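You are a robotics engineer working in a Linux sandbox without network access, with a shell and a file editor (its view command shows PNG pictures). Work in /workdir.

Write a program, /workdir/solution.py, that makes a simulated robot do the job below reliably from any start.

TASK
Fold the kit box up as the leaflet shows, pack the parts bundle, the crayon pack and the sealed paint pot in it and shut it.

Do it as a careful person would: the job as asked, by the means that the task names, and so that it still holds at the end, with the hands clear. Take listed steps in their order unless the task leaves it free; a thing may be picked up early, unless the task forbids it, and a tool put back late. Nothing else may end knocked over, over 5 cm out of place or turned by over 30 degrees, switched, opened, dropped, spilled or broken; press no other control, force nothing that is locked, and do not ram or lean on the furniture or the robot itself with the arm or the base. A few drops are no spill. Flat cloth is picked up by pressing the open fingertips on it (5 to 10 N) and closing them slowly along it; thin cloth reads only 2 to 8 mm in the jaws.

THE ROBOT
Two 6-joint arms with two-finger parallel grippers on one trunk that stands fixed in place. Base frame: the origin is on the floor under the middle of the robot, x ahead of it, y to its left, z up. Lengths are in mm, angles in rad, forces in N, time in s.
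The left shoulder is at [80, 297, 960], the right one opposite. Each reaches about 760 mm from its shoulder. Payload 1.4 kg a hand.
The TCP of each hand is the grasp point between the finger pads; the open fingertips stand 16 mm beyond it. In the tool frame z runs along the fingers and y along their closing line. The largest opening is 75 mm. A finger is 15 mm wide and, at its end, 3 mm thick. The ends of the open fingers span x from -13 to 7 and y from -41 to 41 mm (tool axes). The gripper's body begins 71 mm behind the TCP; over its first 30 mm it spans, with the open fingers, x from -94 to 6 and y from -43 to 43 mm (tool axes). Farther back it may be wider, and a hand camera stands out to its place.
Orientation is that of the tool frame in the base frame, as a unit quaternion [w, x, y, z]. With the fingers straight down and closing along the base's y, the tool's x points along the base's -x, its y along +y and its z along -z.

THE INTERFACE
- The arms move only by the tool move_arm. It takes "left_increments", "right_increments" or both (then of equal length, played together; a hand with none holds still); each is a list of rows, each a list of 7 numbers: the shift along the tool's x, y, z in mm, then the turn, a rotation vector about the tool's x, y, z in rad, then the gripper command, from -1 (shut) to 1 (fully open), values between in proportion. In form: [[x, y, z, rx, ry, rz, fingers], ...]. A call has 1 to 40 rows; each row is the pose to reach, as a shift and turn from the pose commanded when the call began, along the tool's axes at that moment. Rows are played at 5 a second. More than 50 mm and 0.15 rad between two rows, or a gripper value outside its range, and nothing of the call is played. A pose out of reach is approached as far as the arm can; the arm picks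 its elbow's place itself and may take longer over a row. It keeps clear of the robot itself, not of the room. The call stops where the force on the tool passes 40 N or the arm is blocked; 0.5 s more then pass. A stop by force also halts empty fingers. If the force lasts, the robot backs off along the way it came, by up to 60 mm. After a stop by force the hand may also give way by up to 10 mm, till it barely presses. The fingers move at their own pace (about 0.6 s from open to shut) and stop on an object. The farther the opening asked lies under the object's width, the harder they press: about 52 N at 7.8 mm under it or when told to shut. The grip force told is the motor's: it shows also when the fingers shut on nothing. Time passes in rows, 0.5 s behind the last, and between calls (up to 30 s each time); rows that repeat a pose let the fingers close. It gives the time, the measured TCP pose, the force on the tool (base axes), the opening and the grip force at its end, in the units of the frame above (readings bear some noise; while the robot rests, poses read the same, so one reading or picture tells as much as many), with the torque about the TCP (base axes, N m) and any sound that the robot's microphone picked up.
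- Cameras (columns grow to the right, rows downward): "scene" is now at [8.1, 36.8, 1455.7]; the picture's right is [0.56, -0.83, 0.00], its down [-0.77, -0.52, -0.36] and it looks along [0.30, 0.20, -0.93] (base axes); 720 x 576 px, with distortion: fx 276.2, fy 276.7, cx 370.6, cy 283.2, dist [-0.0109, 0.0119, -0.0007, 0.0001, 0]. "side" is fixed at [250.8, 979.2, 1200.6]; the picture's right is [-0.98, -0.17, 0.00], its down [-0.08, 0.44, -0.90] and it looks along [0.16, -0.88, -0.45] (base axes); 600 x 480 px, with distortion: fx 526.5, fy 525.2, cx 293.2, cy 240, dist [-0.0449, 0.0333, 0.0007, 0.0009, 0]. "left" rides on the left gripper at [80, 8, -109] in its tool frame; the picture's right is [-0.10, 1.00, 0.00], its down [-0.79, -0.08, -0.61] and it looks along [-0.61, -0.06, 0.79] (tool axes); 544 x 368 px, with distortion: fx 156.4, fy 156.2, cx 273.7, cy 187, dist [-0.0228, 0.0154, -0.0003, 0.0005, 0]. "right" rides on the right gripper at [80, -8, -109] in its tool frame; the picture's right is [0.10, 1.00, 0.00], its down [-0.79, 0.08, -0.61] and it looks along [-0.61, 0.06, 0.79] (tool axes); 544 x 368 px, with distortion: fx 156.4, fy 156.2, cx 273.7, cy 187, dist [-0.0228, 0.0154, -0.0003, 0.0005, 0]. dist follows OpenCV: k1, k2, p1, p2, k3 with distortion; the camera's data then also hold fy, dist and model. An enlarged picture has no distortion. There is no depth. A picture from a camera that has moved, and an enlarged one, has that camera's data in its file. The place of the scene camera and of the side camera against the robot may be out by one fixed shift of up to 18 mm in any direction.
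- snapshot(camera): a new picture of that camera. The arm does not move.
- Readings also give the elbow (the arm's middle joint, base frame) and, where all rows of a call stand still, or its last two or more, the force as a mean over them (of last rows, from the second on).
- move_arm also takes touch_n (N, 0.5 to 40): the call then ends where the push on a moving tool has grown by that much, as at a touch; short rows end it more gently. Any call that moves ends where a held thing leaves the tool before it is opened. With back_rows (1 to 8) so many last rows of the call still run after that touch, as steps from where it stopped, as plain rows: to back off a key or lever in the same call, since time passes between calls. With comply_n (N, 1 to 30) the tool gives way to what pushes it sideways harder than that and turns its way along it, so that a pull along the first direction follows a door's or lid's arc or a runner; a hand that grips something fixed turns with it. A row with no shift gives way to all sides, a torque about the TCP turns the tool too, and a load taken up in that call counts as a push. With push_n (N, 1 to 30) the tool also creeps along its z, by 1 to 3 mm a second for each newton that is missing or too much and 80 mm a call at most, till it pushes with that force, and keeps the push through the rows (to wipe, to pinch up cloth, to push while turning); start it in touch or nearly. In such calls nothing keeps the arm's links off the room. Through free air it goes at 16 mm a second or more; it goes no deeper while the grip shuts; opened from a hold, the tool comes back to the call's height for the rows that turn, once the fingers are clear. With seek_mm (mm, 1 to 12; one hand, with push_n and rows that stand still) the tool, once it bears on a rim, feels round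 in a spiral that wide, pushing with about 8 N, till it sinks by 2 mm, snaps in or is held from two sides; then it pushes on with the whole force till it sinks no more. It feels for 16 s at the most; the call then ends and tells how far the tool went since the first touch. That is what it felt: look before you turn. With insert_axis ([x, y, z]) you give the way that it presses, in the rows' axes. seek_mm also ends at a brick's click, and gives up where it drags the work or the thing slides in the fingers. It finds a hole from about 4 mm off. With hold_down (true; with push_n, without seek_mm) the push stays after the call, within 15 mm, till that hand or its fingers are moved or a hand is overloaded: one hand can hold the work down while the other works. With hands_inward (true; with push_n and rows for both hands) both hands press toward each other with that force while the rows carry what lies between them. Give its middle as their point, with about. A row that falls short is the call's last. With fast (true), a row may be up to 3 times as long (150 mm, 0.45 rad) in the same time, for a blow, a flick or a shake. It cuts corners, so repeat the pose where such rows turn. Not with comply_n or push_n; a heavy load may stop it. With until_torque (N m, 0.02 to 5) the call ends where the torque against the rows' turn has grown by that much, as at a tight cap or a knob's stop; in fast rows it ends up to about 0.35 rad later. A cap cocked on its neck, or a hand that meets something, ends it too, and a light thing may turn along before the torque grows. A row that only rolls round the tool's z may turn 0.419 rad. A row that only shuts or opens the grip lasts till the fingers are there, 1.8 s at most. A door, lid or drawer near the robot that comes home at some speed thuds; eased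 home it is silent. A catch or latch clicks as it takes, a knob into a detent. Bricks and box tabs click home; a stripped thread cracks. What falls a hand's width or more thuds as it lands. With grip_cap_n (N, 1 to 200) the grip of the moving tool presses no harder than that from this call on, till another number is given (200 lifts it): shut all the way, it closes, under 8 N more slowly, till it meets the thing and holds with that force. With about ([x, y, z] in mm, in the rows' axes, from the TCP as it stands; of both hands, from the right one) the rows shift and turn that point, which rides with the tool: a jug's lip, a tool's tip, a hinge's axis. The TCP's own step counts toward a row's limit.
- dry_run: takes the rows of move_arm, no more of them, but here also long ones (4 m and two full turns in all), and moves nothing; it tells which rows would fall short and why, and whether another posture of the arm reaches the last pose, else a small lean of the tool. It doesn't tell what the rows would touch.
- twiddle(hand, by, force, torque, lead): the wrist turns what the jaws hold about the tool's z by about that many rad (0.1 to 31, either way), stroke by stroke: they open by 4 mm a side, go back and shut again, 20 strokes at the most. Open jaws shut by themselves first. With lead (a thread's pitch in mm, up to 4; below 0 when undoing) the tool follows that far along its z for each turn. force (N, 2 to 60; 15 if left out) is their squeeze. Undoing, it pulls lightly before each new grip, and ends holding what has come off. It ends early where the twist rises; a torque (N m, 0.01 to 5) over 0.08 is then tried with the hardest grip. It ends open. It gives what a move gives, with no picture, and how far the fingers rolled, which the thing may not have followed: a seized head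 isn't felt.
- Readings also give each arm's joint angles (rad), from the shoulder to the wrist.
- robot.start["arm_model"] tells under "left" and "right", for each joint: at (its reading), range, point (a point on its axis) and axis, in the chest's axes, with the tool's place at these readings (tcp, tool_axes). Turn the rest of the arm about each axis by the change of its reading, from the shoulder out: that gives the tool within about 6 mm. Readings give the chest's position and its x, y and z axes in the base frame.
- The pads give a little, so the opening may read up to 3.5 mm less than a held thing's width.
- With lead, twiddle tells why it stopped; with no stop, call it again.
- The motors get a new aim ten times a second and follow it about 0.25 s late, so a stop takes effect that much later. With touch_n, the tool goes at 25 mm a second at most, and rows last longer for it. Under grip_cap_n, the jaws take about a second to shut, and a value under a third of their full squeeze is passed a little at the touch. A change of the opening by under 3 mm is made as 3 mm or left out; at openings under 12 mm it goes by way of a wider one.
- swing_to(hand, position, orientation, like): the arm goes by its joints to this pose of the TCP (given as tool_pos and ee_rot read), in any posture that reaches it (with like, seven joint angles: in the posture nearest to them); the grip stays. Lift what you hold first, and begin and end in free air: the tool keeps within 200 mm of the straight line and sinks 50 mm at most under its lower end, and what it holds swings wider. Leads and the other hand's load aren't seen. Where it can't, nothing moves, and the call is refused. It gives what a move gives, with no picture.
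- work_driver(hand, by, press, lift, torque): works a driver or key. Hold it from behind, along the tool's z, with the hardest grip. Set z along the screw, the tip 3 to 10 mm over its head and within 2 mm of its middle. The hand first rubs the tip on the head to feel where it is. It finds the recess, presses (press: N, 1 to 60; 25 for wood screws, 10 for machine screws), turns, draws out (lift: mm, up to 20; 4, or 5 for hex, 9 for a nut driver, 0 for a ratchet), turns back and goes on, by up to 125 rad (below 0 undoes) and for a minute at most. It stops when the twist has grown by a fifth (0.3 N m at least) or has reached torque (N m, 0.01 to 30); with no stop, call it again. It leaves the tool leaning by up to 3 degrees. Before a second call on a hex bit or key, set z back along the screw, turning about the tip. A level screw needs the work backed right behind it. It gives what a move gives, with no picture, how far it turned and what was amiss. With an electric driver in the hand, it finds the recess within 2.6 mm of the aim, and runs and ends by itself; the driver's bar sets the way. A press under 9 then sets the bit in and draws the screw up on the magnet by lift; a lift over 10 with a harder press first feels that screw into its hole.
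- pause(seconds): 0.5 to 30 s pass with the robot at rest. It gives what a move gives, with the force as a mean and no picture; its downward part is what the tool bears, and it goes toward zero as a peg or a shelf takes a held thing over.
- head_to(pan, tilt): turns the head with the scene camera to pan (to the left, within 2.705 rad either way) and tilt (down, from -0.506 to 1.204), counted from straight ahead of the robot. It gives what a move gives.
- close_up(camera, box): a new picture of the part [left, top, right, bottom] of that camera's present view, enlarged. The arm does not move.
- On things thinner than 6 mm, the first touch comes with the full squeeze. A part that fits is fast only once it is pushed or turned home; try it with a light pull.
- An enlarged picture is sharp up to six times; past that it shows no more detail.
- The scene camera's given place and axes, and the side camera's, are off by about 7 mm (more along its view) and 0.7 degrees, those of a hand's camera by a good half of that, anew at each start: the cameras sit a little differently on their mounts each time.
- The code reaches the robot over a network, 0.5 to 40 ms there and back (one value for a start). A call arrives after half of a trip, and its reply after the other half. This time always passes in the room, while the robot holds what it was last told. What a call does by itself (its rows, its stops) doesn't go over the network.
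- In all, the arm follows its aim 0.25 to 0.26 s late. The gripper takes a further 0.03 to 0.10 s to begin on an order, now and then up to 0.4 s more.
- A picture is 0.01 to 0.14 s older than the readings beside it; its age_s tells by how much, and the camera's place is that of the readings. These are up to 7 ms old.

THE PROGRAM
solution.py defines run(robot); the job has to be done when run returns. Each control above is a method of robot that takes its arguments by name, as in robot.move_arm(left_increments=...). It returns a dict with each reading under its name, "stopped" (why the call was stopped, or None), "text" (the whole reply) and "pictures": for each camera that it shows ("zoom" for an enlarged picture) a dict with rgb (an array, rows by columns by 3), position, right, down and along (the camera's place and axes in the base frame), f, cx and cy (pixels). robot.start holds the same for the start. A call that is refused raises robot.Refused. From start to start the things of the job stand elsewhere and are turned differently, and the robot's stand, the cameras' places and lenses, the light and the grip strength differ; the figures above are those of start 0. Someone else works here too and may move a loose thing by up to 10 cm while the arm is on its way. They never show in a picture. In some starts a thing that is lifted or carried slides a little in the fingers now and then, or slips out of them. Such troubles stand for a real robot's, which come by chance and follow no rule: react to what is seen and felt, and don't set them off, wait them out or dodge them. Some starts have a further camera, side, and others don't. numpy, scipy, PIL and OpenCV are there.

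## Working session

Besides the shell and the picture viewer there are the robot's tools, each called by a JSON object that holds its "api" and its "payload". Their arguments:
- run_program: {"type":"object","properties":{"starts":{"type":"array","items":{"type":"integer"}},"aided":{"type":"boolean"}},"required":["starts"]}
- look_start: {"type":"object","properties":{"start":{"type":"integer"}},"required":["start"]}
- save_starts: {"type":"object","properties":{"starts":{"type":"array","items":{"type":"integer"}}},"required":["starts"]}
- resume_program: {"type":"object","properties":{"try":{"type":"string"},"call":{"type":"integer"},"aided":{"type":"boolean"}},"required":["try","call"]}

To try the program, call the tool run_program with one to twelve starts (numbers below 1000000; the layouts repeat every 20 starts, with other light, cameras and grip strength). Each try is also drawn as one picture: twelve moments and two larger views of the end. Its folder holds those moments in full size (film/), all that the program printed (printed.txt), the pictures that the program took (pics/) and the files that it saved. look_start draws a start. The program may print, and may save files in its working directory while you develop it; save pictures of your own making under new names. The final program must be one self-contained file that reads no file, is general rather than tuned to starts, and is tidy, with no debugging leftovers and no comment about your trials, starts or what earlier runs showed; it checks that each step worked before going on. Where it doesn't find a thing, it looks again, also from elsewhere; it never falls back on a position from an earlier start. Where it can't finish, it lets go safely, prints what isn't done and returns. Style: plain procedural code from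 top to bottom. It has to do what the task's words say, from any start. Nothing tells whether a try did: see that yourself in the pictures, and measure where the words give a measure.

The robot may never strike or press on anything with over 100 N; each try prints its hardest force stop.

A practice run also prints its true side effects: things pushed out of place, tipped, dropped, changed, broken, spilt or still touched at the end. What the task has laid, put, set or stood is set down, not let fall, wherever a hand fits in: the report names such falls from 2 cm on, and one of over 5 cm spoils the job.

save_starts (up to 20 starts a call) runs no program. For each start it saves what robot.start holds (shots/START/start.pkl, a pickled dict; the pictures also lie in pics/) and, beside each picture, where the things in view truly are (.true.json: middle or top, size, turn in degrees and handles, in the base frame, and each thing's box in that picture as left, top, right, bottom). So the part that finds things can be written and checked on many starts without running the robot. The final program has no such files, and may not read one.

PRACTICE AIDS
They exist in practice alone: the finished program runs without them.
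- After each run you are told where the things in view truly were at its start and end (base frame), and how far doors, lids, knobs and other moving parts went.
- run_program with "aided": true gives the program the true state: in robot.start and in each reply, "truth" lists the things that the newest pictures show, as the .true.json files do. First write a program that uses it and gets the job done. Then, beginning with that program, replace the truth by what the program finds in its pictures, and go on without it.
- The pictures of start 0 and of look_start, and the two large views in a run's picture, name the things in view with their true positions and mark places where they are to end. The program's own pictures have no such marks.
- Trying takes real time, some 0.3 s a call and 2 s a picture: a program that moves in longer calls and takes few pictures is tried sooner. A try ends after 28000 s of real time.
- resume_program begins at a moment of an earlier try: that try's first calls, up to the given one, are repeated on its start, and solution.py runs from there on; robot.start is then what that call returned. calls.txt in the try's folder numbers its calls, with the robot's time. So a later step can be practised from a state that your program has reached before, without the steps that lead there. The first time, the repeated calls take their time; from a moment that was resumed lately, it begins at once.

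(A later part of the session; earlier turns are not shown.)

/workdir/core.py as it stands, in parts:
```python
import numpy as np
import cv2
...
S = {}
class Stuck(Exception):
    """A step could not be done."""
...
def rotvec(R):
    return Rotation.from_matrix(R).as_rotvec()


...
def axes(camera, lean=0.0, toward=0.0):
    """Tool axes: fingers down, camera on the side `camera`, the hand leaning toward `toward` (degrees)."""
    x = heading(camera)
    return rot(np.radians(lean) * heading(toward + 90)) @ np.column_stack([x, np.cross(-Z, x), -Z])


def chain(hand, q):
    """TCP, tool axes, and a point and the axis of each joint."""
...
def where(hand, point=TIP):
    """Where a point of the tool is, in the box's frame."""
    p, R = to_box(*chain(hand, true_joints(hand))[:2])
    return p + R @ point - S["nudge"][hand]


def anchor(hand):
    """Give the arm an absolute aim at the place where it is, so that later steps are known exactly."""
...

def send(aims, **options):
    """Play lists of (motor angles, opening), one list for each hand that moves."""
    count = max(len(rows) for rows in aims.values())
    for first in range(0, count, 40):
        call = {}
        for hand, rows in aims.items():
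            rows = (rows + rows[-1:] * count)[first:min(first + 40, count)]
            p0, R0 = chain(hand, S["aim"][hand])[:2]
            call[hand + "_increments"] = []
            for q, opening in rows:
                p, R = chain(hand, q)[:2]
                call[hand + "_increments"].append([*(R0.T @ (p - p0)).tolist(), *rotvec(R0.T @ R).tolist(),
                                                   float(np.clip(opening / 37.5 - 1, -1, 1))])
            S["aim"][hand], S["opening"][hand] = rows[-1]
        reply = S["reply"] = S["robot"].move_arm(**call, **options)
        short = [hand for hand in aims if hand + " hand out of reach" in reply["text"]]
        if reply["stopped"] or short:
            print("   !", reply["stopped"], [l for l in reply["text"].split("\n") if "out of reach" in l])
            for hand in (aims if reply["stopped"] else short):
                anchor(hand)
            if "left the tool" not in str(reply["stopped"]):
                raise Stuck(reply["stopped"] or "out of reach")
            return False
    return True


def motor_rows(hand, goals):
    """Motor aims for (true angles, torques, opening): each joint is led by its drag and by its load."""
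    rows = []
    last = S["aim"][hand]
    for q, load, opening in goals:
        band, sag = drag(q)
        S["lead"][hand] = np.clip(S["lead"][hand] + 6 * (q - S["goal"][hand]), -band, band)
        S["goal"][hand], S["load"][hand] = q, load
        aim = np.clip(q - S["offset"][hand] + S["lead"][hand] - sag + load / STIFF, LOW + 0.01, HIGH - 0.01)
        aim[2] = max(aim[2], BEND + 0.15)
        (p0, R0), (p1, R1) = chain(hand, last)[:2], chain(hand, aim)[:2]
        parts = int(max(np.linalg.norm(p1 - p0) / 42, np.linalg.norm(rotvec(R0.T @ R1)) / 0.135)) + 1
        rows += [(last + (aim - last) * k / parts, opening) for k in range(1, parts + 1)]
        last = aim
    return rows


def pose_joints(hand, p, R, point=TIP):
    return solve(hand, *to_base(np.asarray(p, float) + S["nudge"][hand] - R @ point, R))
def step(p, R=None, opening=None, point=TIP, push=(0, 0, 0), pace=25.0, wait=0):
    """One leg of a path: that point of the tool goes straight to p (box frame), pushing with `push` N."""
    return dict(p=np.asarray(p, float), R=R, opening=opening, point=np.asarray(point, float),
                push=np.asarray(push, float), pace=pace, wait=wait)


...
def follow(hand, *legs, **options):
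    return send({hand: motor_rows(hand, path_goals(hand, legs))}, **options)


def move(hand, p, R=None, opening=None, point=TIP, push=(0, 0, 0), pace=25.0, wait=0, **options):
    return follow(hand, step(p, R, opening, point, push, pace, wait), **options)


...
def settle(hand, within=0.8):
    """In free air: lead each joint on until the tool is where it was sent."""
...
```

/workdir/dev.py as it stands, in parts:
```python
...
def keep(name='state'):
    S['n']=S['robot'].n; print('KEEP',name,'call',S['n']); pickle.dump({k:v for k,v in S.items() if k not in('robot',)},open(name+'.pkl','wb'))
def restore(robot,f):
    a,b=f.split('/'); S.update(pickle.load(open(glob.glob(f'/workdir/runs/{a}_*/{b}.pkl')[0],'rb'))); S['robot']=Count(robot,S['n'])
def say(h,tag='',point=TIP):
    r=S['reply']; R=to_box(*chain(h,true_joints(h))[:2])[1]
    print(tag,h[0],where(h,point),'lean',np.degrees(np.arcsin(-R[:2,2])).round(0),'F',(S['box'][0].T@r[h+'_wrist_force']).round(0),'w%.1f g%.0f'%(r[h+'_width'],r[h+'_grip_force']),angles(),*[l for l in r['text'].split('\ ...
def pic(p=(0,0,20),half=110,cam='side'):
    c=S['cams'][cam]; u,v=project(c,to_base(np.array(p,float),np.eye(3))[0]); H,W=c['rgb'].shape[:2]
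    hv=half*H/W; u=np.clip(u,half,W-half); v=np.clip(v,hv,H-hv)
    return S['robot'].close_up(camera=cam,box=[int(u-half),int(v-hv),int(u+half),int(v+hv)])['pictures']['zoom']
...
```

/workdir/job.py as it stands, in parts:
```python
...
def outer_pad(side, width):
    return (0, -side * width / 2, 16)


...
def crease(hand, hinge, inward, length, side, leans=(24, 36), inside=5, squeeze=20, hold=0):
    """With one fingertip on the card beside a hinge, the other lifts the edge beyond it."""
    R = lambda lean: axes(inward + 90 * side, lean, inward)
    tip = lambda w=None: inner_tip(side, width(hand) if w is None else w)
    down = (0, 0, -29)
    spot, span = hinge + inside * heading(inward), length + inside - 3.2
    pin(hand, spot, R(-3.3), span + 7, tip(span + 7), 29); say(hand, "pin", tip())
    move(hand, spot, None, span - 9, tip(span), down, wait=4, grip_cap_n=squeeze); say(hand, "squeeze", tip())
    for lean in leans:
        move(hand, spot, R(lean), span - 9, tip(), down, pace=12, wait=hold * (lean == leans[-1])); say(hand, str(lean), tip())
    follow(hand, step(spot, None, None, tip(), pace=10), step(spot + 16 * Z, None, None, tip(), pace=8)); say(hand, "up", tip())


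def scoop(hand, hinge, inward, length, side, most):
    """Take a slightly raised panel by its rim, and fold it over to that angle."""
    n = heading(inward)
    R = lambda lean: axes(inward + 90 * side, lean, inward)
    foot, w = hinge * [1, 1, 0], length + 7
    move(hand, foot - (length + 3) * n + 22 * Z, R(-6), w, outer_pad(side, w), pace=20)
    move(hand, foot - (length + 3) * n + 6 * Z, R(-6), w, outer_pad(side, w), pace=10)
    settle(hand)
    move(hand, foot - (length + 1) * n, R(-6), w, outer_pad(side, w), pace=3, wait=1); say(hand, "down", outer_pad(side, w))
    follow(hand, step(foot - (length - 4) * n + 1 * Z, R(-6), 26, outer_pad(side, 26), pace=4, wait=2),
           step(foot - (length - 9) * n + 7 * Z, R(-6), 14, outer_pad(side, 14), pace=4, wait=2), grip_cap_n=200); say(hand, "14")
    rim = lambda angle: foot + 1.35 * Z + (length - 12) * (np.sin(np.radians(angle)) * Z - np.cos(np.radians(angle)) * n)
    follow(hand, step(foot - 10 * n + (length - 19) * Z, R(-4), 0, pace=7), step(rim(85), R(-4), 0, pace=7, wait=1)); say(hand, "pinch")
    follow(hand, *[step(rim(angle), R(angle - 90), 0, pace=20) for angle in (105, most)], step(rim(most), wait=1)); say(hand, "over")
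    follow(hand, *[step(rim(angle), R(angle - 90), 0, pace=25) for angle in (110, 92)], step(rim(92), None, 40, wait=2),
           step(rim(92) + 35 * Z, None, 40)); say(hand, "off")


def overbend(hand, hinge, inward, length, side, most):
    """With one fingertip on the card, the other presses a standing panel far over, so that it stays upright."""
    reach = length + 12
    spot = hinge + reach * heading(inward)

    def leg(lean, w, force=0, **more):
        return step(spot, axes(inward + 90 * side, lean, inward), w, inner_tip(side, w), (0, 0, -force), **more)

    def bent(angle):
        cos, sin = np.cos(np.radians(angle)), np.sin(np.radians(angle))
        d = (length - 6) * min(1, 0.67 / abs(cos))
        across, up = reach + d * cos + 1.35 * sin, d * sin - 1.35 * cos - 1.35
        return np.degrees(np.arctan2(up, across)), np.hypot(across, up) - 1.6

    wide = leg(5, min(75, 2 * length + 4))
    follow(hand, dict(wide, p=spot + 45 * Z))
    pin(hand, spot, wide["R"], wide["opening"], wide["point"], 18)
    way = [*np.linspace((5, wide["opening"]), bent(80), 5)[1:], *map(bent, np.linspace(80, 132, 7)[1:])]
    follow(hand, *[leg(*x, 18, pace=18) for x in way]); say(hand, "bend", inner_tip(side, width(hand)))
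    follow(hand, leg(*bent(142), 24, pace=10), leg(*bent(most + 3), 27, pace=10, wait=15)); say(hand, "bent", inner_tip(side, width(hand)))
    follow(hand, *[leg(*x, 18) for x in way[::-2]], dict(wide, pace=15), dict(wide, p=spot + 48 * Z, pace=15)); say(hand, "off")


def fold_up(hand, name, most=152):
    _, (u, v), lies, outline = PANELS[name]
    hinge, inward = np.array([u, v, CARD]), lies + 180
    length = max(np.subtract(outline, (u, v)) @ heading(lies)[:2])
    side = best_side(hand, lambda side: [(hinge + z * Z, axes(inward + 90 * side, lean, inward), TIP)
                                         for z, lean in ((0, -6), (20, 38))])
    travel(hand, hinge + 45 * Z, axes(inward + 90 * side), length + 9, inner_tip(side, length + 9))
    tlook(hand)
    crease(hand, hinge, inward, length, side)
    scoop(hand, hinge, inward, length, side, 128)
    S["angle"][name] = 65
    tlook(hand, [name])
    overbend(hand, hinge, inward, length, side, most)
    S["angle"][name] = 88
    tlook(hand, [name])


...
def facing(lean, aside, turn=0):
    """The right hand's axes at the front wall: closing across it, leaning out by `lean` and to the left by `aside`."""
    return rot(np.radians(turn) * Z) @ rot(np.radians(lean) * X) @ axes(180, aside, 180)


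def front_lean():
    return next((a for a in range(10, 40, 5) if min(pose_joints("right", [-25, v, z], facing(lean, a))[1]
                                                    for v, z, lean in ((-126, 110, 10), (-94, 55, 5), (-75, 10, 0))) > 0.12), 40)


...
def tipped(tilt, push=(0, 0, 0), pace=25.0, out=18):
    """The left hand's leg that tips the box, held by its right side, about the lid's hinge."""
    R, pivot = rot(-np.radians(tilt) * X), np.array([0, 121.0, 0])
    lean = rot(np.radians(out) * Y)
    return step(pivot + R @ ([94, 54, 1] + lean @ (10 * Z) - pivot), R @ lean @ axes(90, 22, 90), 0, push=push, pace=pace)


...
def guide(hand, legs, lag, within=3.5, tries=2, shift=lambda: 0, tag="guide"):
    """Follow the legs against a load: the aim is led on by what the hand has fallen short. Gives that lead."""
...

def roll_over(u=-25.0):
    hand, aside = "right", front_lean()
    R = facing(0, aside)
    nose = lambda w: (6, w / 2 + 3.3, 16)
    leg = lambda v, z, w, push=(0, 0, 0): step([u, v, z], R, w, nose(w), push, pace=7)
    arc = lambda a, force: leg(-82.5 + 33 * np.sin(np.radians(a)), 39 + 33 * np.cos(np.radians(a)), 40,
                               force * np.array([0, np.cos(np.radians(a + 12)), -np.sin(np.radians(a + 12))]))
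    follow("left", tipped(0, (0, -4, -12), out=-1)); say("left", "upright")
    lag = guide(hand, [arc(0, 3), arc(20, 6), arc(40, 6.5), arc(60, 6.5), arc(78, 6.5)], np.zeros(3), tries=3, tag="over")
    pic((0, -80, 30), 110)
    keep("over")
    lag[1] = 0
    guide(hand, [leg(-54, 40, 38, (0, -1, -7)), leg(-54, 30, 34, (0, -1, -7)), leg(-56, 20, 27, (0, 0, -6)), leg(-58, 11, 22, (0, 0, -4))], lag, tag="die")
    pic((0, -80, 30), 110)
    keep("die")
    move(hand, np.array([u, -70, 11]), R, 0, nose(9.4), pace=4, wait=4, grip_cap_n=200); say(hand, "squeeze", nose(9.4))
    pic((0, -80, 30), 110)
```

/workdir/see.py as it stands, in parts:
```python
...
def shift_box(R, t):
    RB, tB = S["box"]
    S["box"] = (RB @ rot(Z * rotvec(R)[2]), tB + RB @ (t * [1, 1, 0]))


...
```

{"api": "resume_program", "payload": {"try": "052_start18", "call": 159, "aided": true}}

```text
start 18: the program crashed; ended at 231 s after 1 calls; force stops 0; side effects: kit box front is still touched; kit box inner is still touched; picture: runs/054_start18/film.png
truly, at the start (base frame, mm): kit box middle [376.0, 122.0, 741.0], turned 35.0 degrees; parts bundle middle [658.0, -39.0, 755.0], turned -37.0 degrees; kit box inside top [375.0, 123.0, 743.0], turned 35.0 degrees; crayon pack middle [610.0, -103.0, 755.0], turned -37.0 degrees; sealed paint pot middle [563.0, -168.0, 759.0], turned -37.0 degrees; kit box left side middle [284.0, 57.0, 741.0], turned to 0.0 degrees (shut 90.0, open 0.0); kit box left front ear middle [342.0, -25.0, 741.0], turned to 0.0 degrees (shut 90.0, open 0.0); kit box back wall middle [319.0, 204.0, 741.0], turned to -0.0 degrees (shut 90.0, open 0.0); kit box left back ear middle [227.0, 139.0, 741.0], turned to 0.0 degrees (shut 90.0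, open 0.0); kit box front wall middle [434.0, 40.0, 741.0], turned to -0.0 degrees (shut 90.0, open 0.0); kit box wall top middle [446.0, 22.0, 741.0], turned to 0.0 degrees (shut 90.0, open 0.0); kit box right side middle [468.0, 187.0, 741.0], turned to 0.0 degrees (shut 90.0, open 0.0); kit box inner wall middle [459.0, 4.0, 741.0], turned to 0.0 degrees (shut 90.0, open 0.0); kit box lid middle [264.0, 282.0, 741.0], turned to 0.0 degrees (shut 90.0, open 0.0); kit box right back ear middle [411.0, 268.0, 741.0], turned to 0.0 degrees (shut 90.0, open 0.0); kit box left lid wing middle [178.0, 225.0, 741.0], turned to 0.0 degrees (shut 90.0, open 0.0)
truly, at the end (base frame, mm): kit box middle [367.0, 109.0, 742.0], turned 34.0 degrees; parts bundle middle [658.0, -39.0, 755.0], turned -37.0 degrees; kit box inside top [366.0, 110.0, 743.0], turned 34.0 degrees; crayon pack middle [610.0, -103.0, 755.0], turned -37.0 degrees; sealed paint pot middle [563.0, -168.0, 759.0], turned -37.0 degrees; kit box inner wall middle [408.0, 48.0, 765.0], turned to 121.5 degrees (shut 90.0, open 0.0); kit box wall top middle [411.0, 44.0, 781.0], turned to 48.2 degrees (shut 90.0, open 0.0); kit box front wall middle [413.0, 41.0, 760.0], turned to 90.6 degrees (shut 90.0, open 0.0); kit box left front ear middle [351.0, 4.0, 761.0], turned to 89.8 degrees (shut 90.0, open 0.0); kit box right back ear middle [391.0, 245.0, 760.0], turned to -0.7 degrees (shut 90.0, open 0.0); kit box right side middle [446.0, 162.0, 760.0], turned to 86.3 degrees (shut 90.0, open 0.0); kit box left side middle [288.0, 56.0, 760.0], turned to 86.3 degrees (shut 90.0, open 0.0); kit box back wall middle [311.0, 192.0, 742.0], turned to -0.2 degrees (shut 90.0, open 0.0); kit box right lid wing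 middle [343.0, 330.0, 752.0], turned to 0.8 degrees (shut 90.0, open 0.0); kit box lid middle [259.0, 271.0, 752.0], turned to 7.7 degrees (shut 90.0, open 0.0); kit box left back ear middle [232.0, 138.0, 760.0], turned to -0.6 degrees (shut 90.0, open 0.0)
truly, parts that move: kit box left side turns from 90 (shut) to 0 (open) degrees: 0 at the start, 0 to 86.3 on the way, 86.3 at the end; kit box left front ear turns from 90 (shut) to 0 (open) degrees: 0 at the start, 0 to 89.9 on the way, 89.8 at the end; kit box back wall turns from 90 (shut) to 0 (open) degrees: -0 at the start, -0.2 to 0.1 on the way, -0.2 at the end; kit box left back ear turns from 90 (shut) to 0 (open) degrees: 0 at the start, -0.6 to 0 on the way, -0.6 at the end; kit box front wall turns from 90 (shut) to 0 (open) degrees: -0 at the start, -0 to 90.6 on the way, 90.6 at the end; kit box wall top turns from 90 (shut) to 0 (open) degrees: 0 at the start, 0 to 48.2 on the way, 48.2 at the end; kit box right side turns from 90 (shut) to 0 (open) degrees: 0 at the start, 0 to 91.9 on the way, 86.3 at the end; kit box inner wall turns from 90 (shut) to 0 (open) degrees: 0 at the start, 0 to 123.9 on the way, 121.5 at the end
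lean r [-47.  -76.8  12.4] lean [-35.  -0.] F [6. 0. 2.] w12.9 g4 WT=48 IW=122 box 367,109,742 34 t0
Traceback (most recent call last):
  File "solution.py", line 8, in run
    follow('left',step([110,40,85],RL,0),step([100,-70,75]),step(spot+12*Z)); settle('left'); say('left','above')
    ~~~~~~^^^^^^^^^^^^^^^^^^^^^^^^^^^^^^^^^^^^^^^^^^^^^^^^^^^^^^^^^^^^^^^^^^
  File "/workdir/core.py", line 207, in follow
    return send({hand: motor_rows(hand, path_goals(hand, legs))}, **options)
                                        ~~~~~~~~~~^^^^^^^^^^^^
  File "/workdir/core.py", line 189, in path_goals
    raise Stuck(f"the {hand} hand can't reach {leg['p'].round()} {q1.round(2)}")
core.Stuck: the left hand can't reach [100. -70.  75.] [ 0.3  1.3  0.4  1.6  1.3 -0.7]
```

```bash
cd /workdir && cat > solution.py <<'EOF'
import sys; sys.path.insert(0,'/workdir')
from job import *
def run(robot):
    restore(robot,'052/closed')
    hand,R='right',facing(0,36); c=(6,0,16)
    move(hand,[-40,-78,14],R,12,c,(-3,0,-3),pace=12,wait=2); say(hand,'lean',c)
    shift_box(np.eye(3),np.array([-21,3,0.])); p=where(hand,c)
    RL=axes(90,12,50); spot=np.array([72,-76.5,44.]); tip=(0,0,16)
    follow('left',step([110,40,85],RL,0),step([95,-60,65]),step(spot+12*Z)); settle('left'); say('left','above')
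    pic((0,-80,30),90)
    keep('above')
    move('left',spot-2*Z,pace=3); say('left','touch')
    move(hand,[p[0],-78,12],R,10.5,c,(0,0,-8)); say(hand,'r',c)
    for f in (10,18,24,30):
        move('left',spot-3*Z,push=(0,0,-f),pace=5,wait=3); say('left',f'press {f}')
    print(S['reply']['text'][:300])
    pic((0,-80,30),90)
    move('left',spot+20*Z); say('left','off')
    move(hand,[p[0],-78,12],R,40,c,wait=4); say(hand,'open',c)
    pic((0,-80,30),90)
EOF
```

```text
(no output)
```

{"api": "resume_program", "payload": {"try": "052_start18", "call": 159, "aided": true}}

```text
start 18: the program ran to its end; ended at 250 s after 18 calls; force stops 0; side effects: kit box roll is still touched; kit box does not stay where it was left; picture: runs/055_start18/film.png
truly, at the start (base frame, mm): kit box middle [376.0, 122.0, 741.0], turned 35.0 degrees; parts bundle middle [658.0, -39.0, 755.0], turned -37.0 degrees; kit box inside top [375.0, 123.0, 743.0], turned 35.0 degrees; crayon pack middle [610.0, -103.0, 755.0], turned -37.0 degrees; sealed paint pot middle [563.0, -168.0, 759.0], turned -37.0 degrees; kit box left side middle [284.0, 57.0, 741.0], turned to 0.0 degrees (shut 90.0, open 0.0); kit box left front ear middle [342.0, -25.0, 741.0], turned to 0.0 degrees (shut 90.0, open 0.0); kit box back wall middle [319.0, 204.0, 741.0], turned to -0.0 degrees (shut 90.0, open 0.0); kit box left back ear middle [227.0, 139.0, 741.0], turned to 0.0 degrees (shut 90.0, open 0.0); kit box front wall middle [434.0, 40.0, 741.0], turned to -0.0 degrees (shut 90.0, open 0.0); kit box wall top middle [446.0, 22.0, 741.0], turned to 0.0 degrees (shut 90.0, open 0.0); kit box right side middle [468.0, 187.0, 741.0], turned to 0.0 degrees (shut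 90.0, open 0.0); kit box inner wall middle [459.0, 4.0, 741.0], turned to 0.0 degrees (shut 90.0, open 0.0); kit box lid middle [264.0, 282.0, 741.0], turned to 0.0 degrees (shut 90.0, open 0.0); kit box right back ear middle [411.0, 268.0, 741.0], turned to 0.0 degrees (shut 90.0, open 0.0); kit box left lid wing middle [178.0, 225.0, 741.0], turned to 0.0 degrees (shut 90.0, open 0.0)
truly, at the end (base frame, mm): kit box middle [379.0, 133.0, 743.0], turned 37.0 degrees; parts bundle middle [658.0, -39.0, 755.0], turned -37.0 degrees; kit box inside top [378.0, 135.0, 745.0], turned 37.0 degrees; crayon pack middle [610.0, -103.0, 755.0], turned -37.0 degrees; sealed paint pot middle [563.0, -168.0, 759.0], turned -37.0 degrees; kit box inner wall middle [430.0, 66.0, 788.0], turned to 71.5 degrees (shut 90.0, open 0.0); kit box wall top middle [441.0, 52.0, 779.0], turned to 35.0 degrees (shut 90.0, open 0.0); kit box front wall middle [435.0, 60.0, 760.0], turned to 55.3 degrees (shut 90.0, open 0.0); kit box left front ear middle [368.0, 22.0, 767.0], turned to 78.8 degrees (shut 90.0, open 0.0); kit box right side middle [457.0, 193.0, 761.0], turned to 75.7 degrees (shut 90.0, open 0.0); kit box left side middle [301.0, 74.0, 762.0], turned to 77.9 degrees (shut 90.0, open 0.0); kit box back wall middle [318.0, 213.0, 742.0], turned to -0.2 degrees (shut 90.0, open 0.0); kit box right back ear middle [396.0, 272.0, 760.0], turned to -0.7 degrees (shut 90.0, open 0.0); kit box left back ear middle [240.0, 153.0, 760.0], turned to -0.6 degrees (shut 90.0, open 0.0); goods board middle [610.0, -103.0, 743.0], turned -37.0 degrees; box leaflet middle [617.0, 320.0, 873.0], turned -56.0 degrees
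truly, parts that move: kit box left side turns from 90 (shut) to 0 (open) degrees: 0 at the start, 0 to 87.2 on the way, 77.9 at the end; kit box left front ear turns from 90 (shut) to 0 (open) degrees: 0 at the start, 0 to 89.9 on the way, 78.8 at the end; kit box back wall turns from 90 (shut) to 0 (open) degrees: -0 at the start, -0.2 to 0.1 on the way, -0.2 at the end; kit box left back ear turns from 90 (shut) to 0 (open) degrees: 0 at the start, -0.6 to 0 on the way, -0.6 at the end; kit box front wall turns from 90 (shut) to 0 (open) degrees: -0 at the start, -0 to 90.6 on the way, 55.3 at the end; kit box wall top turns from 90 (shut) to 0 (open) degrees: 0 at the start, 0 to 65.5 on the way, 35 at the end; kit box right side turns from 90 (shut) to 0 (open) degrees: 0 at the start, 0 to 91.9 on the way, 75.7 at the end; kit box inner wall turns from 90 (shut) to 0 (open) degrees: 0 at the start, 0 to 123.9 on the way, 71.5 at the end
lean r [-43.3 -76.5  15. ] lean [-35.  -0.] F [6. 1. 3.] w12.5 g7 RS=86 WT=46 IW=122 box 369,111,742 35 t0
above l [ 70.3 -73.9  54.6] lean [8. 9.] F [ 2. -1.  0.] w0.0 g44  box 369,111,742 34 t0
KEEP above call 165
touch l [ 71.8 -76.5  43. ] lean [8. 9.] F [ 0. -1.  2.] w0.0 g44 
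r r [-23.3 -79.3  13.6] lean [-36.   0.] F [ 4. -0.  7.] w11.8 g7 WT=49 box 368,111,742 35 t0
press 10 l [ 71.5 -75.   39.2] lean [8. 9.] F [-2.  2. 11.] w0.0 g44 
press 18 l [ 71.8 -74.9  37.9] lean [8. 9.] F [-1.  2. 18.] w0.0 g44 WT=52 box 368,111,741 35 t0
   ! stopped in row 3 (right hand): the held thing left the tool; the commanded pose is now the measured one []
press 24 l [ 72.8 -73.9  41. ] lean [8. 9.] F [ 3. -6.  0.] w0.0 g44 WT=62 IW=113 box 369,111,742 35 t0
   ! stopped in row 6 (right hand): the held thing left the tool; the commanded pose is now the measured one []
press 30 l [ 70.8 -74.7  40.4] lean [8. 8.] F [ 2. -4.  1.] w0.0 g44 WT=65 IW=111
clock: 247.2
left_tool_pos: [462.5, 86.7, 798.7]
left_ee_rot: [0.053, 0.463, 0.88, -0.089]
left_wrist_force: [3.4, -2.0, 1.0]
left_ft_torque: [0.0, 0.05, -0.01]
left_width: 0.0
left_grip_force: 43.8
left_joint angles: [0.468, 0.915, 0.0, 1.213, 0.911, 1.391, -0.49]
left_elbow: [265.0, 197.0, 1121.0]
off l [ 72.2 -75.3  63.7] lean [8. 8.] F [ 1. -3. -3.] w0.0 g44 
open r [  4.4 -77.1  39.7] lean [-43.  -0.] F [-0.  0. -2.] w39.9 g0 LS=78 RS=76 LFE=79 FW=55 WT=35 IW=72 box 379,133,743 37 t1
```

```bash
cd /workdir
python3 - <<'EOF'
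import re
s=open('job.py').read()
old=s[s.index('    follow(hand, *[step(rim(angle), R(angle - 90), 0, pace=20) for angle in (105, most)]'):s.index('def overbend')]
new='''    follow(hand, *[step(rim(angle), R(angle - 90), 0, pace=20) for angle in (105, 130)], step(rim(130), push=(0, 0, -8))); say(hand, "over")
    press = lambda angle, w, force, **more: step(rim(angle) + 1.5 * Z, R(40), w, outer_pad(side, w), (0, 0, -force), **more)
    follow(hand, press(136, 17, 14, pace=6)); say(hand, "open", outer_pad(side, 17))
    follow(hand, press(most, 17, 22, pace=6, wait=3)); say(hand, "press", outer_pad(side, 17))
    follow(hand, press(most, 17, 27, pace=6, wait=15)); say(hand, "press", outer_pad(side, 17))
    pic(hinge + 15 * Z, 100)
    follow(hand, press(134, 17, 10, pace=8), step(rim(130), R(40), 0, push=(0, 0, -6), wait=2),
           *[step(rim(angle), R(angle - 90), 0, pace=25) for angle in (110, 92)], step(rim(92), None, 40, wait=2),
           step(rim(92) + 35 * Z, None, 40)); say(hand, "off")


'''
s=s.replace(old,new)
old=s[s.index('    scoop(hand, hinge, inward, length, side, 128)'):s.index('    S["angle"][name] = 88')]
s=s.replace(old,'    scoop(hand, hinge, inward, length, side, most)\n').replace('def fold_up(hand, name, most=152)','def fold_up(hand, name, most=147)')
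open('job.py','w').write(s)
EOF
cat runs/050_start18/solution.py; cat > solution.py <<'EOF'
import sys; sys.path.insert(0,'/workdir')
from job import *
def run(robot):
    restore(robot,'022/cal')
    fold_up('left','left side')
    fold_up('left','right side')
    keep('sides')
EOF
```

```text
import sys; sys.path.insert(0,'/workdir')
from job import *
def run(robot):
    restore(robot,'022/cal')
    fold_up('left','left side'); fold_up('left','right side'); keep('sides')
    if truth()['left side']['now']<85: return
    fold_front_ear('left','left'); fold_front_ear('left','right'); keep('ears')
    hold_side(); raise_front()
    if truth()['front wall']['now']>40: roll_over()
    keep()
```

{"api": "resume_program", "payload": {"try": "022_start18", "call": 24, "aided": true}}

```text
start 18: the program crashed; ended at 50 s after 10 calls; force stops 1, the hardest at 40 N; side effects: none; picture: runs/056_start18/film.png
truly, at the start (base frame, mm): kit box middle [376.0, 122.0, 741.0], turned 35.0 degrees; parts bundle middle [658.0, -39.0, 755.0], turned -37.0 degrees; kit box inside top [375.0, 123.0, 743.0], turned 35.0 degrees; crayon pack middle [610.0, -103.0, 755.0], turned -37.0 degrees; sealed paint pot middle [563.0, -168.0, 759.0], turned -37.0 degrees; kit box left side middle [284.0, 57.0, 741.0], turned to 0.0 degrees (shut 90.0, open 0.0); kit box left front ear middle [342.0, -25.0, 741.0], turned to 0.0 degrees (shut 90.0, open 0.0); kit box back wall middle [319.0, 204.0, 741.0], turned to -0.0 degrees (shut 90.0, open 0.0); kit box left back ear middle [227.0, 139.0, 741.0], turned to 0.0 degrees (shut 90.0, open 0.0); kit box front wall middle [434.0, 40.0, 741.0], turned to -0.0 degrees (shut 90.0, open 0.0); kit box wall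 top middle [446.0, 22.0, 741.0], turned to 0.0 degrees (shut 90.0, open 0.0); kit box right side middle [468.0, 187.0, 741.0], turned to 0.0 degrees (shut 90.0, open 0.0); kit box inner wall middle [459.0, 4.0, 741.0], turned to 0.0 degrees (shut 90.0, open 0.0); kit box lid middle [264.0, 282.0, 741.0], turned to 0.0 degrees (shut 90.0, open 0.0); kit box right back ear middle [411.0, 268.0, 741.0], turned to 0.0 degrees (shut 90.0, open 0.0); kit box left lid wing middle [178.0, 225.0, 741.0], turned to 0.0 degrees (shut 90.0, open 0.0)
truly, at the end (base frame, mm): kit box middle [376.0, 122.0, 741.0], turned 35.0 degrees; parts bundle middle [658.0, -39.0, 755.0], turned -37.0 degrees; kit box inside top [375.0, 123.0, 743.0], turned 35.0 degrees; crayon pack middle [610.0, -103.0, 755.0], turned -37.0 degrees; sealed paint pot middle [563.0, -168.0, 759.0], turned -37.0 degrees; kit box left side middle [284.0, 57.0, 742.0], turned to 0.1 degrees (shut 90.0, open 0.0); kit box left back ear middle [227.0, 139.0, 742.0], turned to 0.1 degrees (shut 90.0, open 0.0); kit box left front ear middle [342.0, -25.0, 742.0], turned to 0.0 degrees (shut 90.0, open 0.0); kit box back wall middle [318.0, 204.0, 742.0], turned to 0.0 degrees (shut 90.0, open 0.0); kit box front wall middle [434.0, 40.0, 742.0], turned to 0.0 degrees (shut 90.0, open 0.0); kit box wall top middle [446.0, 22.0, 742.0], turned to 0.0 degrees (shut 90.0, open 0.0); kit box inner wall middle [458.0, 4.0, 742.0], turned to -0.0 degrees (shut 90.0, open 0.0); kit box left lid wing middle [178.0, 225.0, 742.0], turned to 0.0 degrees (shut 90.0, open 0.0); kit box lid middle [264.0, 282.0, 742.0], turned to -0.1 degrees (shut 90.0, open 0.0); kit box right side middle [468.0, 187.0, 741.0], turned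 to 0.0 degrees (shut 90.0, open 0.0); kit box right back ear middle [411.0, 268.0, 742.0], turned to 0.0 degrees (shut 90.0, open 0.0)
truly, parts that move: kit box left side turns from 90 (shut) to 0 (open) degrees: 0 at the start, 0 to 0.1 on the way, 0.1 at the end; kit box left front ear turns from 90 (shut) to 0 (open) degrees: 0 at the start, 0 to 0 on the way, 0 at the end; kit box back wall turns from 90 (shut) to 0 (open) degrees: -0 at the start, -0 to 0.1 on the way, 0 at the end; kit box left back ear turns from 90 (shut) to 0 (open) degrees: 0 at the start, 0 to 0.1 on the way, 0.1 at the end; kit box front wall turns from 90 (shut) to 0 (open) degrees: -0 at the start, -0 to -0 on the way, 0 at the end; kit box wall top turns from 90 (shut) to 0 (open) degrees: 0 at the start, 0 to 0 on the way, 0 at the end; kit box right side turns from 90 (shut) to 0 (open) degrees: 0 at the start, 0 to 0 on the way, 0 at the end; kit box inner wall turns from 90 (shut) to 0 (open) degrees: 0 at the start, 0 to 0 on the way, -0 at the end
  look 103 [-0.6 -2.2  0.6] -0.2 
pin l [-91.5   2.3   2.2] lean [-3. -0.] F [ 1.  1. 24.] w46.0 g0  box 376,122,741 35 t0
   ! stopped in row 1 (left hand): the force on the tool passed its limit at 40 N (the readings are from after the stop); the commanded pose is now the measured one []
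Traceback (most recent call last):
  File "solution.py", line 5, in run
    fold_up('left','left side')
    ~~~~~~~^^^^^^^^^^^^^^^^^^^^
  File "/workdir/job.py", line 107, in fold_up
    crease(hand, hinge, inward, length, side)
    ~~~~~~^^^^^^^^^^^^^^^^^^^^^^^^^^^^^^^^^^^
  File "/workdir/job.py", line 46, in crease
    move(hand, spot, None, span - 9, tip(span), down, wait=4, grip_cap_n=squeeze); say(hand, "squeeze", tip())
    ~~~~^^^^^^^^^^^^^^^^^^^^^^^^^^^^^^^^^^^^^^^^^^^^^^^^^^^^^^^^^^^^^^^^^^^^^^^^^
  File "/workdir/core.py", line 211, in move
    return follow(hand, step(p, R, opening, point, push, pace, wait), **options)
  File "/workdir/core.py", line 207, in follow
    return send({hand: motor_rows(hand, path_goals(hand, legs))}, **options)
  File "/workdir/core.py", line 147, in send
    raise Stuck(reply["stopped"] or "out of reach")
core.Stuck: stopped in row 1 (left hand): the force on the tool passed its limit at 40 N (the readings are from after the stop); the commanded pose is now the measured one
```

```bash
cd /workdir && python3 - <<'EOF'
s=open('job.py').read()
old='''    move(hand, spot, None, span - 9, tip(span), down, wait=4, grip_cap_n=squeeze); say(hand, "squeeze", tip())'''
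new='''    follow(hand, *[step(spot, None, span + k, tip(span + max(k, 0)), down, wait=2 * (k == -9)) for k in (3.7, 0.4, -3, -9)],
           grip_cap_n=squeeze); say(hand, "squeeze", tip())'''
assert old in s
s=s.replace(old,new).replace('down = (0, 0, -29)','down = (0, 0, -27)').replace('tip(span + 7), 29)','tip(span + 7), 27)')
open('job.py','w').write(s)
EOF
```

```text
(no output)
```

{"api": "resume_program", "payload": {"try": "022_start18", "call": 24, "aided": true}}

```text
start 18: the program ran to its end; ended at 127 s after 55 calls; force stops 0; side effects: none; picture: runs/057_start18/film.png
truly, at the start (base frame, mm): kit box middle [376.0, 122.0, 741.0], turned 35.0 degrees; parts bundle middle [658.0, -39.0, 755.0], turned -37.0 degrees; kit box inside top [375.0, 123.0, 743.0], turned 35.0 degrees; crayon pack middle [610.0, -103.0, 755.0], turned -37.0 degrees; sealed paint pot middle [563.0, -168.0, 759.0], turned -37.0 degrees; kit box left side middle [284.0, 57.0, 741.0], turned to 0.0 degrees (shut 90.0, open 0.0); kit box left front ear middle [342.0, -25.0, 741.0], turned to 0.0 degrees (shut 90.0, open 0.0); kit box back wall middle [319.0, 204.0, 741.0], turned to -0.0 degrees (shut 90.0, open 0.0); kit box left back ear middle [227.0, 139.0, 741.0], turned to 0.0 degrees (shut 90.0, open 0.0); kit box front wall middle [434.0, 40.0, 741.0], turned to -0.0 degrees (shut 90.0, open 0.0); kit box wall top middle [446.0, 22.0, 741.0], turned to 0.0 degrees (shut 90.0, open 0.0); kit box right side middle [468.0, 187.0, 741.0], turned to 0.0 degrees (shut 90.0, open 0.0); kit box inner wall middle [459.0, 4.0, 741.0], turned to 0.0 degrees (shut 90.0, open 0.0); kit box lid middle [264.0, 282.0, 741.0], turned to 0.0 degrees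 (shut 90.0, open 0.0); kit box right back ear middle [411.0, 268.0, 741.0], turned to 0.0 degrees (shut 90.0, open 0.0); kit box left lid wing middle [178.0, 225.0, 741.0], turned to 0.0 degrees (shut 90.0, open 0.0)
truly, at the end (base frame, mm): kit box middle [378.0, 110.0, 741.0], turned 36.0 degrees; parts bundle middle [658.0, -39.0, 755.0], turned -37.0 degrees; kit box inside top [377.0, 111.0, 743.0], turned 36.0 degrees; crayon pack middle [610.0, -103.0, 755.0], turned -37.0 degrees; sealed paint pot middle [563.0, -168.0, 759.0], turned -37.0 degrees; kit box right side middle [455.0, 167.0, 760.0], turned to 82.6 degrees (shut 90.0, open 0.0); kit box right back ear middle [397.0, 248.0, 759.0], turned to -4.9 degrees (shut 90.0, open 0.0); kit box right front ear middle [517.0, 87.0, 759.0], turned to -5.0 degrees (shut 90.0, open 0.0); kit box back wall middle [318.0, 191.0, 742.0], turned to 0.0 degrees (shut 90.0, open 0.0); kit box front wall middle [437.0, 29.0, 742.0], turned to 0.2 degrees (shut 90.0, open 0.0); kit box wall top middle [450.0, 12.0, 742.0], turned to -0.0 degrees (shut 90.0, open 0.0); kit box inner wall middle [463.0, -6.0, 742.0], turned to -0.0 degrees (shut 90.0, open 0.0); kit box left side middle [298.0, 51.0, 759.0], turned to 74.5 degrees (shut 90.0, open 0.0); kit box right lid wing middle [343.0, 330.0, 742.0], turned to 0.1 degrees (shut 90.0, open 0.0); box leaflet middle [617.0, 320.0, 873.0], turned -56.0 degrees; kit box left back ear middle [239.0, 131.0, 759.0], turned to -1.1 degrees (shut 90.0, open 0.0)
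truly, parts that move: kit box left side turns from 90 (shut) to 0 (open) degrees: 0 at the start, 0 to 135.3 on the way, 74.5 at the end; kit box left front ear turns from 90 (shut) to 0 (open) degrees: 0 at the start, -2.1 to 0 on the way, -1 at the end; kit box back wall turns from 90 (shut) to 0 (open) degrees: -0 at the start, -0.6 to 0.2 on the way, 0 at the end; kit box left back ear turns from 90 (shut) to 0 (open) degrees: 0 at the start, -2.1 to 0.1 on the way, -1.1 at the end; kit box front wall turns from 90 (shut) to 0 (open) degrees: -0 at the start, -0 to 0.5 on the way, 0.2 at the end; kit box wall top turns from 90 (shut) to 0 (open) degrees: 0 at the start, 0 to 0 on the way, -0 at the end; kit box right side turns from 90 (shut) to 0 (open) degrees: 0 at the start, 0 to 142.1 on the way, 82.6 at the end; kit box inner wall turns from 90 (shut) to 0 (open) degrees: 0 at the start, 0 to 0 on the way, -0 at the end
n [-3.  1.] F [ 1.  2. 22.] w46.0 g0  box 376,122,741 35 t0
squeeze l [-91.4  -3.4   2.9] lean [-3.  1.] F [-1. -0. 22.] w39.1 g17  box 375,121,741 35 t0
24 l [-91.1  -1.5   0.6] lean [24. -0.] F [-2.  0. 31.] w35.7 g13 LS=29
36 l [-93.5  -1.    0.4] lean [36. -0.] F [-5.  4. 26.] w32.3 g13 LS=40 box 376,121,741 35 t0
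up l [-90.7  -2.3  22.5] lean [37.  1.] F [-2. -0. -3.] w30.0 g0 LS=15 box 376,122,741 35 t0
down l [-133.1    2.2    2.5] lean [-6. -0.] F [-1.  4.  6.] w44.1 g0 
14 l [-114.9    0.7   14.3] lean [-6. -0.] F [ 1.  2. -1.] w15.6 g7 LS=32 box 378,123,742 35 t0
pinch l [-93.7   0.5  31.2] lean [-5. -0.] F [-1. -0. -1.] w1.9 g58 LS=83 box 378,122,742 35 t0
over l [-74.4  -0.8  21.5] lean [39. -0.] F [-5.  8. 10.] w1.9 g57 LS=129 box 379,120,741 35 t0
open l [-77.4   0.6  13.1] lean [39. -1.] F [-3.  0. 11.] w17.5 g3 LS=134 box 380,120,741 35 t0
press l [-76.4   0.6  11.3] lean [39. -1.] F [-6.  2. 21.] w17.1 g2 LFE=-2 LBE=-2
   ! stopped in row 3 (left hand): the held thing left the tool; the commanded pose is now the measured one []
press l [-96.8   8.5  36.3] lean [46. -3.] F [ 0. -0.  0.] w17.1 g1 LS=84 box 384,125,741 36 t0
off l [-92.1  -0.9  62.8] lean [2. 0.] F [ 0.  5. -1.] w39.9 g0 LS=75 box 376,112,742 36 t0
  look 110 [-3.9 -6.   0.7] 1.5 LS=70
  look 98 [ 0.7  0.2 -0.8] 0.2 
pin l [88.5 -0.  -2. ] lean [3. 0.] F [-0. -1. 22.] w46.0 g0  box 376,113,741 36 t0
squeeze l [88.9 -1.4 -1.7] lean [3. 1.] F [ 1. -0. 22.] w38.4 g16  box 377,113,741 36 t0
24 l [88.3 -0.6 -0.9] lean [-22.   1.] F [ 3. -4. 23.] w34.2 g14 RS=27
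36 l [87.6 -0.5 -1.2] lean [-34.   1.] F [ 2.  0. 26.] w32.7 g15 RS=38
up l [93.5 -0.6 22.7] lean [-37.  -0.] F [ 1. -2. -5.] w30.0 g0 RS=14 box 376,113,741 36 t0
down l [130.4   1.8  -0.6] lean [ 6. -0.] F [-1.  4.  3.] w44.1 g0 
14 l [115.9  -0.4  12.1] lean [6. 0.] F [ 1. -4. -1.] w14.8 g6 RS=24 box 373,110,742 36 t0
pinch l [95.5 -0.3 32.2] lean [4. 1.] F [ 5. -4. -0.] w1.9 g58 RS=83 box 376,112,742 37 t0
over l [76.6 -4.4 24.3] lean [-40.   1.] F [-0. -2. 12.] w1.9 g58 RS=130 box 384,112,741 37 t0
open l [78.2 -4.4 16.5] lean [-39.   1.] F [ 3.  2. 15.] w17.9 g5 RS=137 RFE=-2 RBE=-2
press l [76.3 -3.5 12.6] lean [-40.   1.] F [ 2. -0. 20.] w17.9 g5 RS=140 RFE=-11 RBE=-11
press l [75.4 -2.5 10.1] lean [-40.   1.] F [ 2.  0. 24.] w17.5 g2 RS=142 RFE=-17 RBE=-17
off l [93.8  0.2 63. ] lean [-2.  0.] F [ 0.  1. -3.] w39.9 g0 RS=83 RFE=-5 RBE=-5 box 378,110,741 36 t0
  look 91 [ 4.3 -1.8  0.1] -0.1 RS=87
KEEP sides call 79
```

```bash
cd /workdir && python3 - <<'EOF'
s=open('job.py').read()
old=s[s.index('def roll_over'):]
new='''def roll_over(u=-25.0):
    hand, aside = "right", front_lean()
    R = facing(0, aside)
    nose = lambda w: (6, w / 2 + 3.3, 16)
    leg = lambda v, z, w, push=(0, 0, 0), **more: step([u, v, z], R, w, nose(w), push, pace=7, **more)
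    arc = lambda a, force: leg(-82.5 + 30 * np.sin(np.radians(a)), 39 + 30 * np.cos(np.radians(a)), 40,
                               force * np.array([0, np.cos(np.radians(a + 15)), -np.sin(np.radians(a + 15))]))
    follow("left", tipped(0, (0, -4, -12), out=-1)); say("left", "upright")
    lag = guide(hand, [arc(0, 3), arc(20, 6.5), arc(36, 7.5)], np.zeros(3), tries=2, tag="over")
    lag = guide(hand, [leg(-65, 53, 40, (0, 4, -11)), leg(-65, 45, 40, (0, 3, -15)), leg(-65, 39, 40, (0, 2, -18), wait=3)], lag, tries=3, tag="top")
    pic((0, -80, 30), 110)
    keep("over")
    lag[2] = 0
    lag = guide(hand, [leg(-56, 38, 38, (0, 1, -9))], lag, tag="out")
    lag[1] = 0
    guide(hand, [leg(-55, 28, 34, (0, -1, -8)), leg(-57, 18, 27, (0, 0, -7)), leg(-59, 11, 22, (0, 0, -5))], lag, tag="die")
    pic((0, -80, 30), 110)
    keep("die")
    follow(hand, *[step([u, -78, 9], R, w, (6, 0, 16), (0, 0, -8), pace=4, wait=1) for w in (18, 14, 10)], grip_cap_n=200); say(hand, "closed", (6, 0, 16))
    move(hand, [u, -78, 9], R, 0, (6, 0, 16), (0, 0, -8), wait=3); say(hand, "squeeze", (6, 0, 16))
    pic((0, -80, 30), 110)
'''
s=s.replace(old,new)
open('job.py','w').write(s)
s=open('core.py').read()
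old=s[s.index('def send('):s.index('def motor_rows')]
new='''def bridged(hand, rows):
    """The rows, with more put in between where a step would be too long."""
    last, result = S["aim"][hand], []
    for aim, opening in rows:
        (p0, R0), (p1, R1) = chain(hand, last)[:2], chain(hand, aim)[:2]
        parts = int(max(np.linalg.norm(p1 - p0) / 42, np.linalg.norm(rotvec(R0.T @ R1)) / 0.135)) + 1
        result += [(last + (aim - last) * k / parts, opening) for k in range(1, parts + 1)]
        last = aim
    return result


def send(aims, **options):
    """Play lists of (motor angles, opening), one list for each hand that moves."""
    S["let go"] = False
    while any(aims.values()):
        aims = {hand: bridged(hand, rows) for hand, rows in aims.items() if rows}
        count, call = min(40, max(map(len, aims.values()))), {}
        for hand, rows in aims.items():
            rows = (rows + rows[-1:] * count)[:count]
            p0, R0 = chain(hand, S["aim"][hand])[:2]
            call[hand + "_increments"] = []
            for q, opening in rows:
                p, R = chain(hand, q)[:2]
                call[hand + "_increments"].append([*(R0.T @ (p - p0)).tolist(), *rotvec(R0.T @ R).tolist(),
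                                                   float(np.clip(opening / 37.5 - 1, -1, 1))])
            S["aim"][hand], S["opening"][hand] = rows[-1]
        reply = S["reply"] = S["robot"].move_arm(**call, **options)
        if "sound" in reply["text"] or "click" in reply["text"]: print("   SOUND", [l for l in reply["text"].split("\\n") if "sound" in l or "click" in l], [k for k in reply if "sound" in k])
        stopped, short = reply["stopped"], [hand for hand in aims if hand + " hand out of reach" in reply["text"]]
        if stopped or short:
            print("   !", stopped, [l for l in reply["text"].split("\\n") if "out of reach" in l])
            meant = {key: dict(S[key]) for key in ("goal", "load", "lead")}
            for hand in (aims if stopped else short):
                anchor(hand)
            if short or "left the tool" not in stopped:
                raise Stuck(stopped or "out of reach")
            S.update(meant, **{"let go": True})
            count = min([count] + [int(row) for row in re.findall(r"row (\\d+)", stopped)])
            aims = {hand: rows + rows[-1:] for hand, rows in aims.items()}
        aims = {hand: rows[count:] for hand, rows in aims.items()}


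'''
s=s.replace(old,new).replace('import numpy as np','import re\n\nimport numpy as np',1)
old=s[s.index('        (p0, R0), (p1, R1) = chain(hand, last)[:2], chain(hand, aim)[:2]\n        parts = int(max(np.linalg.norm(p1 - p0) / 42, np.linalg.norm(rotvec(R0.T @ R1)) / 0.135)) + 1\n        rows +='):s.index('    return rows\n\n\ndef pose_joints')]
s=s.replace(old,'        rows.append((aim, opening))\n').replace('    rows = []\n    last = S["aim"][hand]\n','    rows = []\n')
open('core.py','w').write(s)
EOF
cat > solution.py <<'EOF'
import sys; sys.path.insert(0,'/workdir')
from job import *
def run(robot):
    restore(robot,'049/raised')
    roll_over()
    keep()
EOF
python3 -c "import job"
```

```text
(no output)
```

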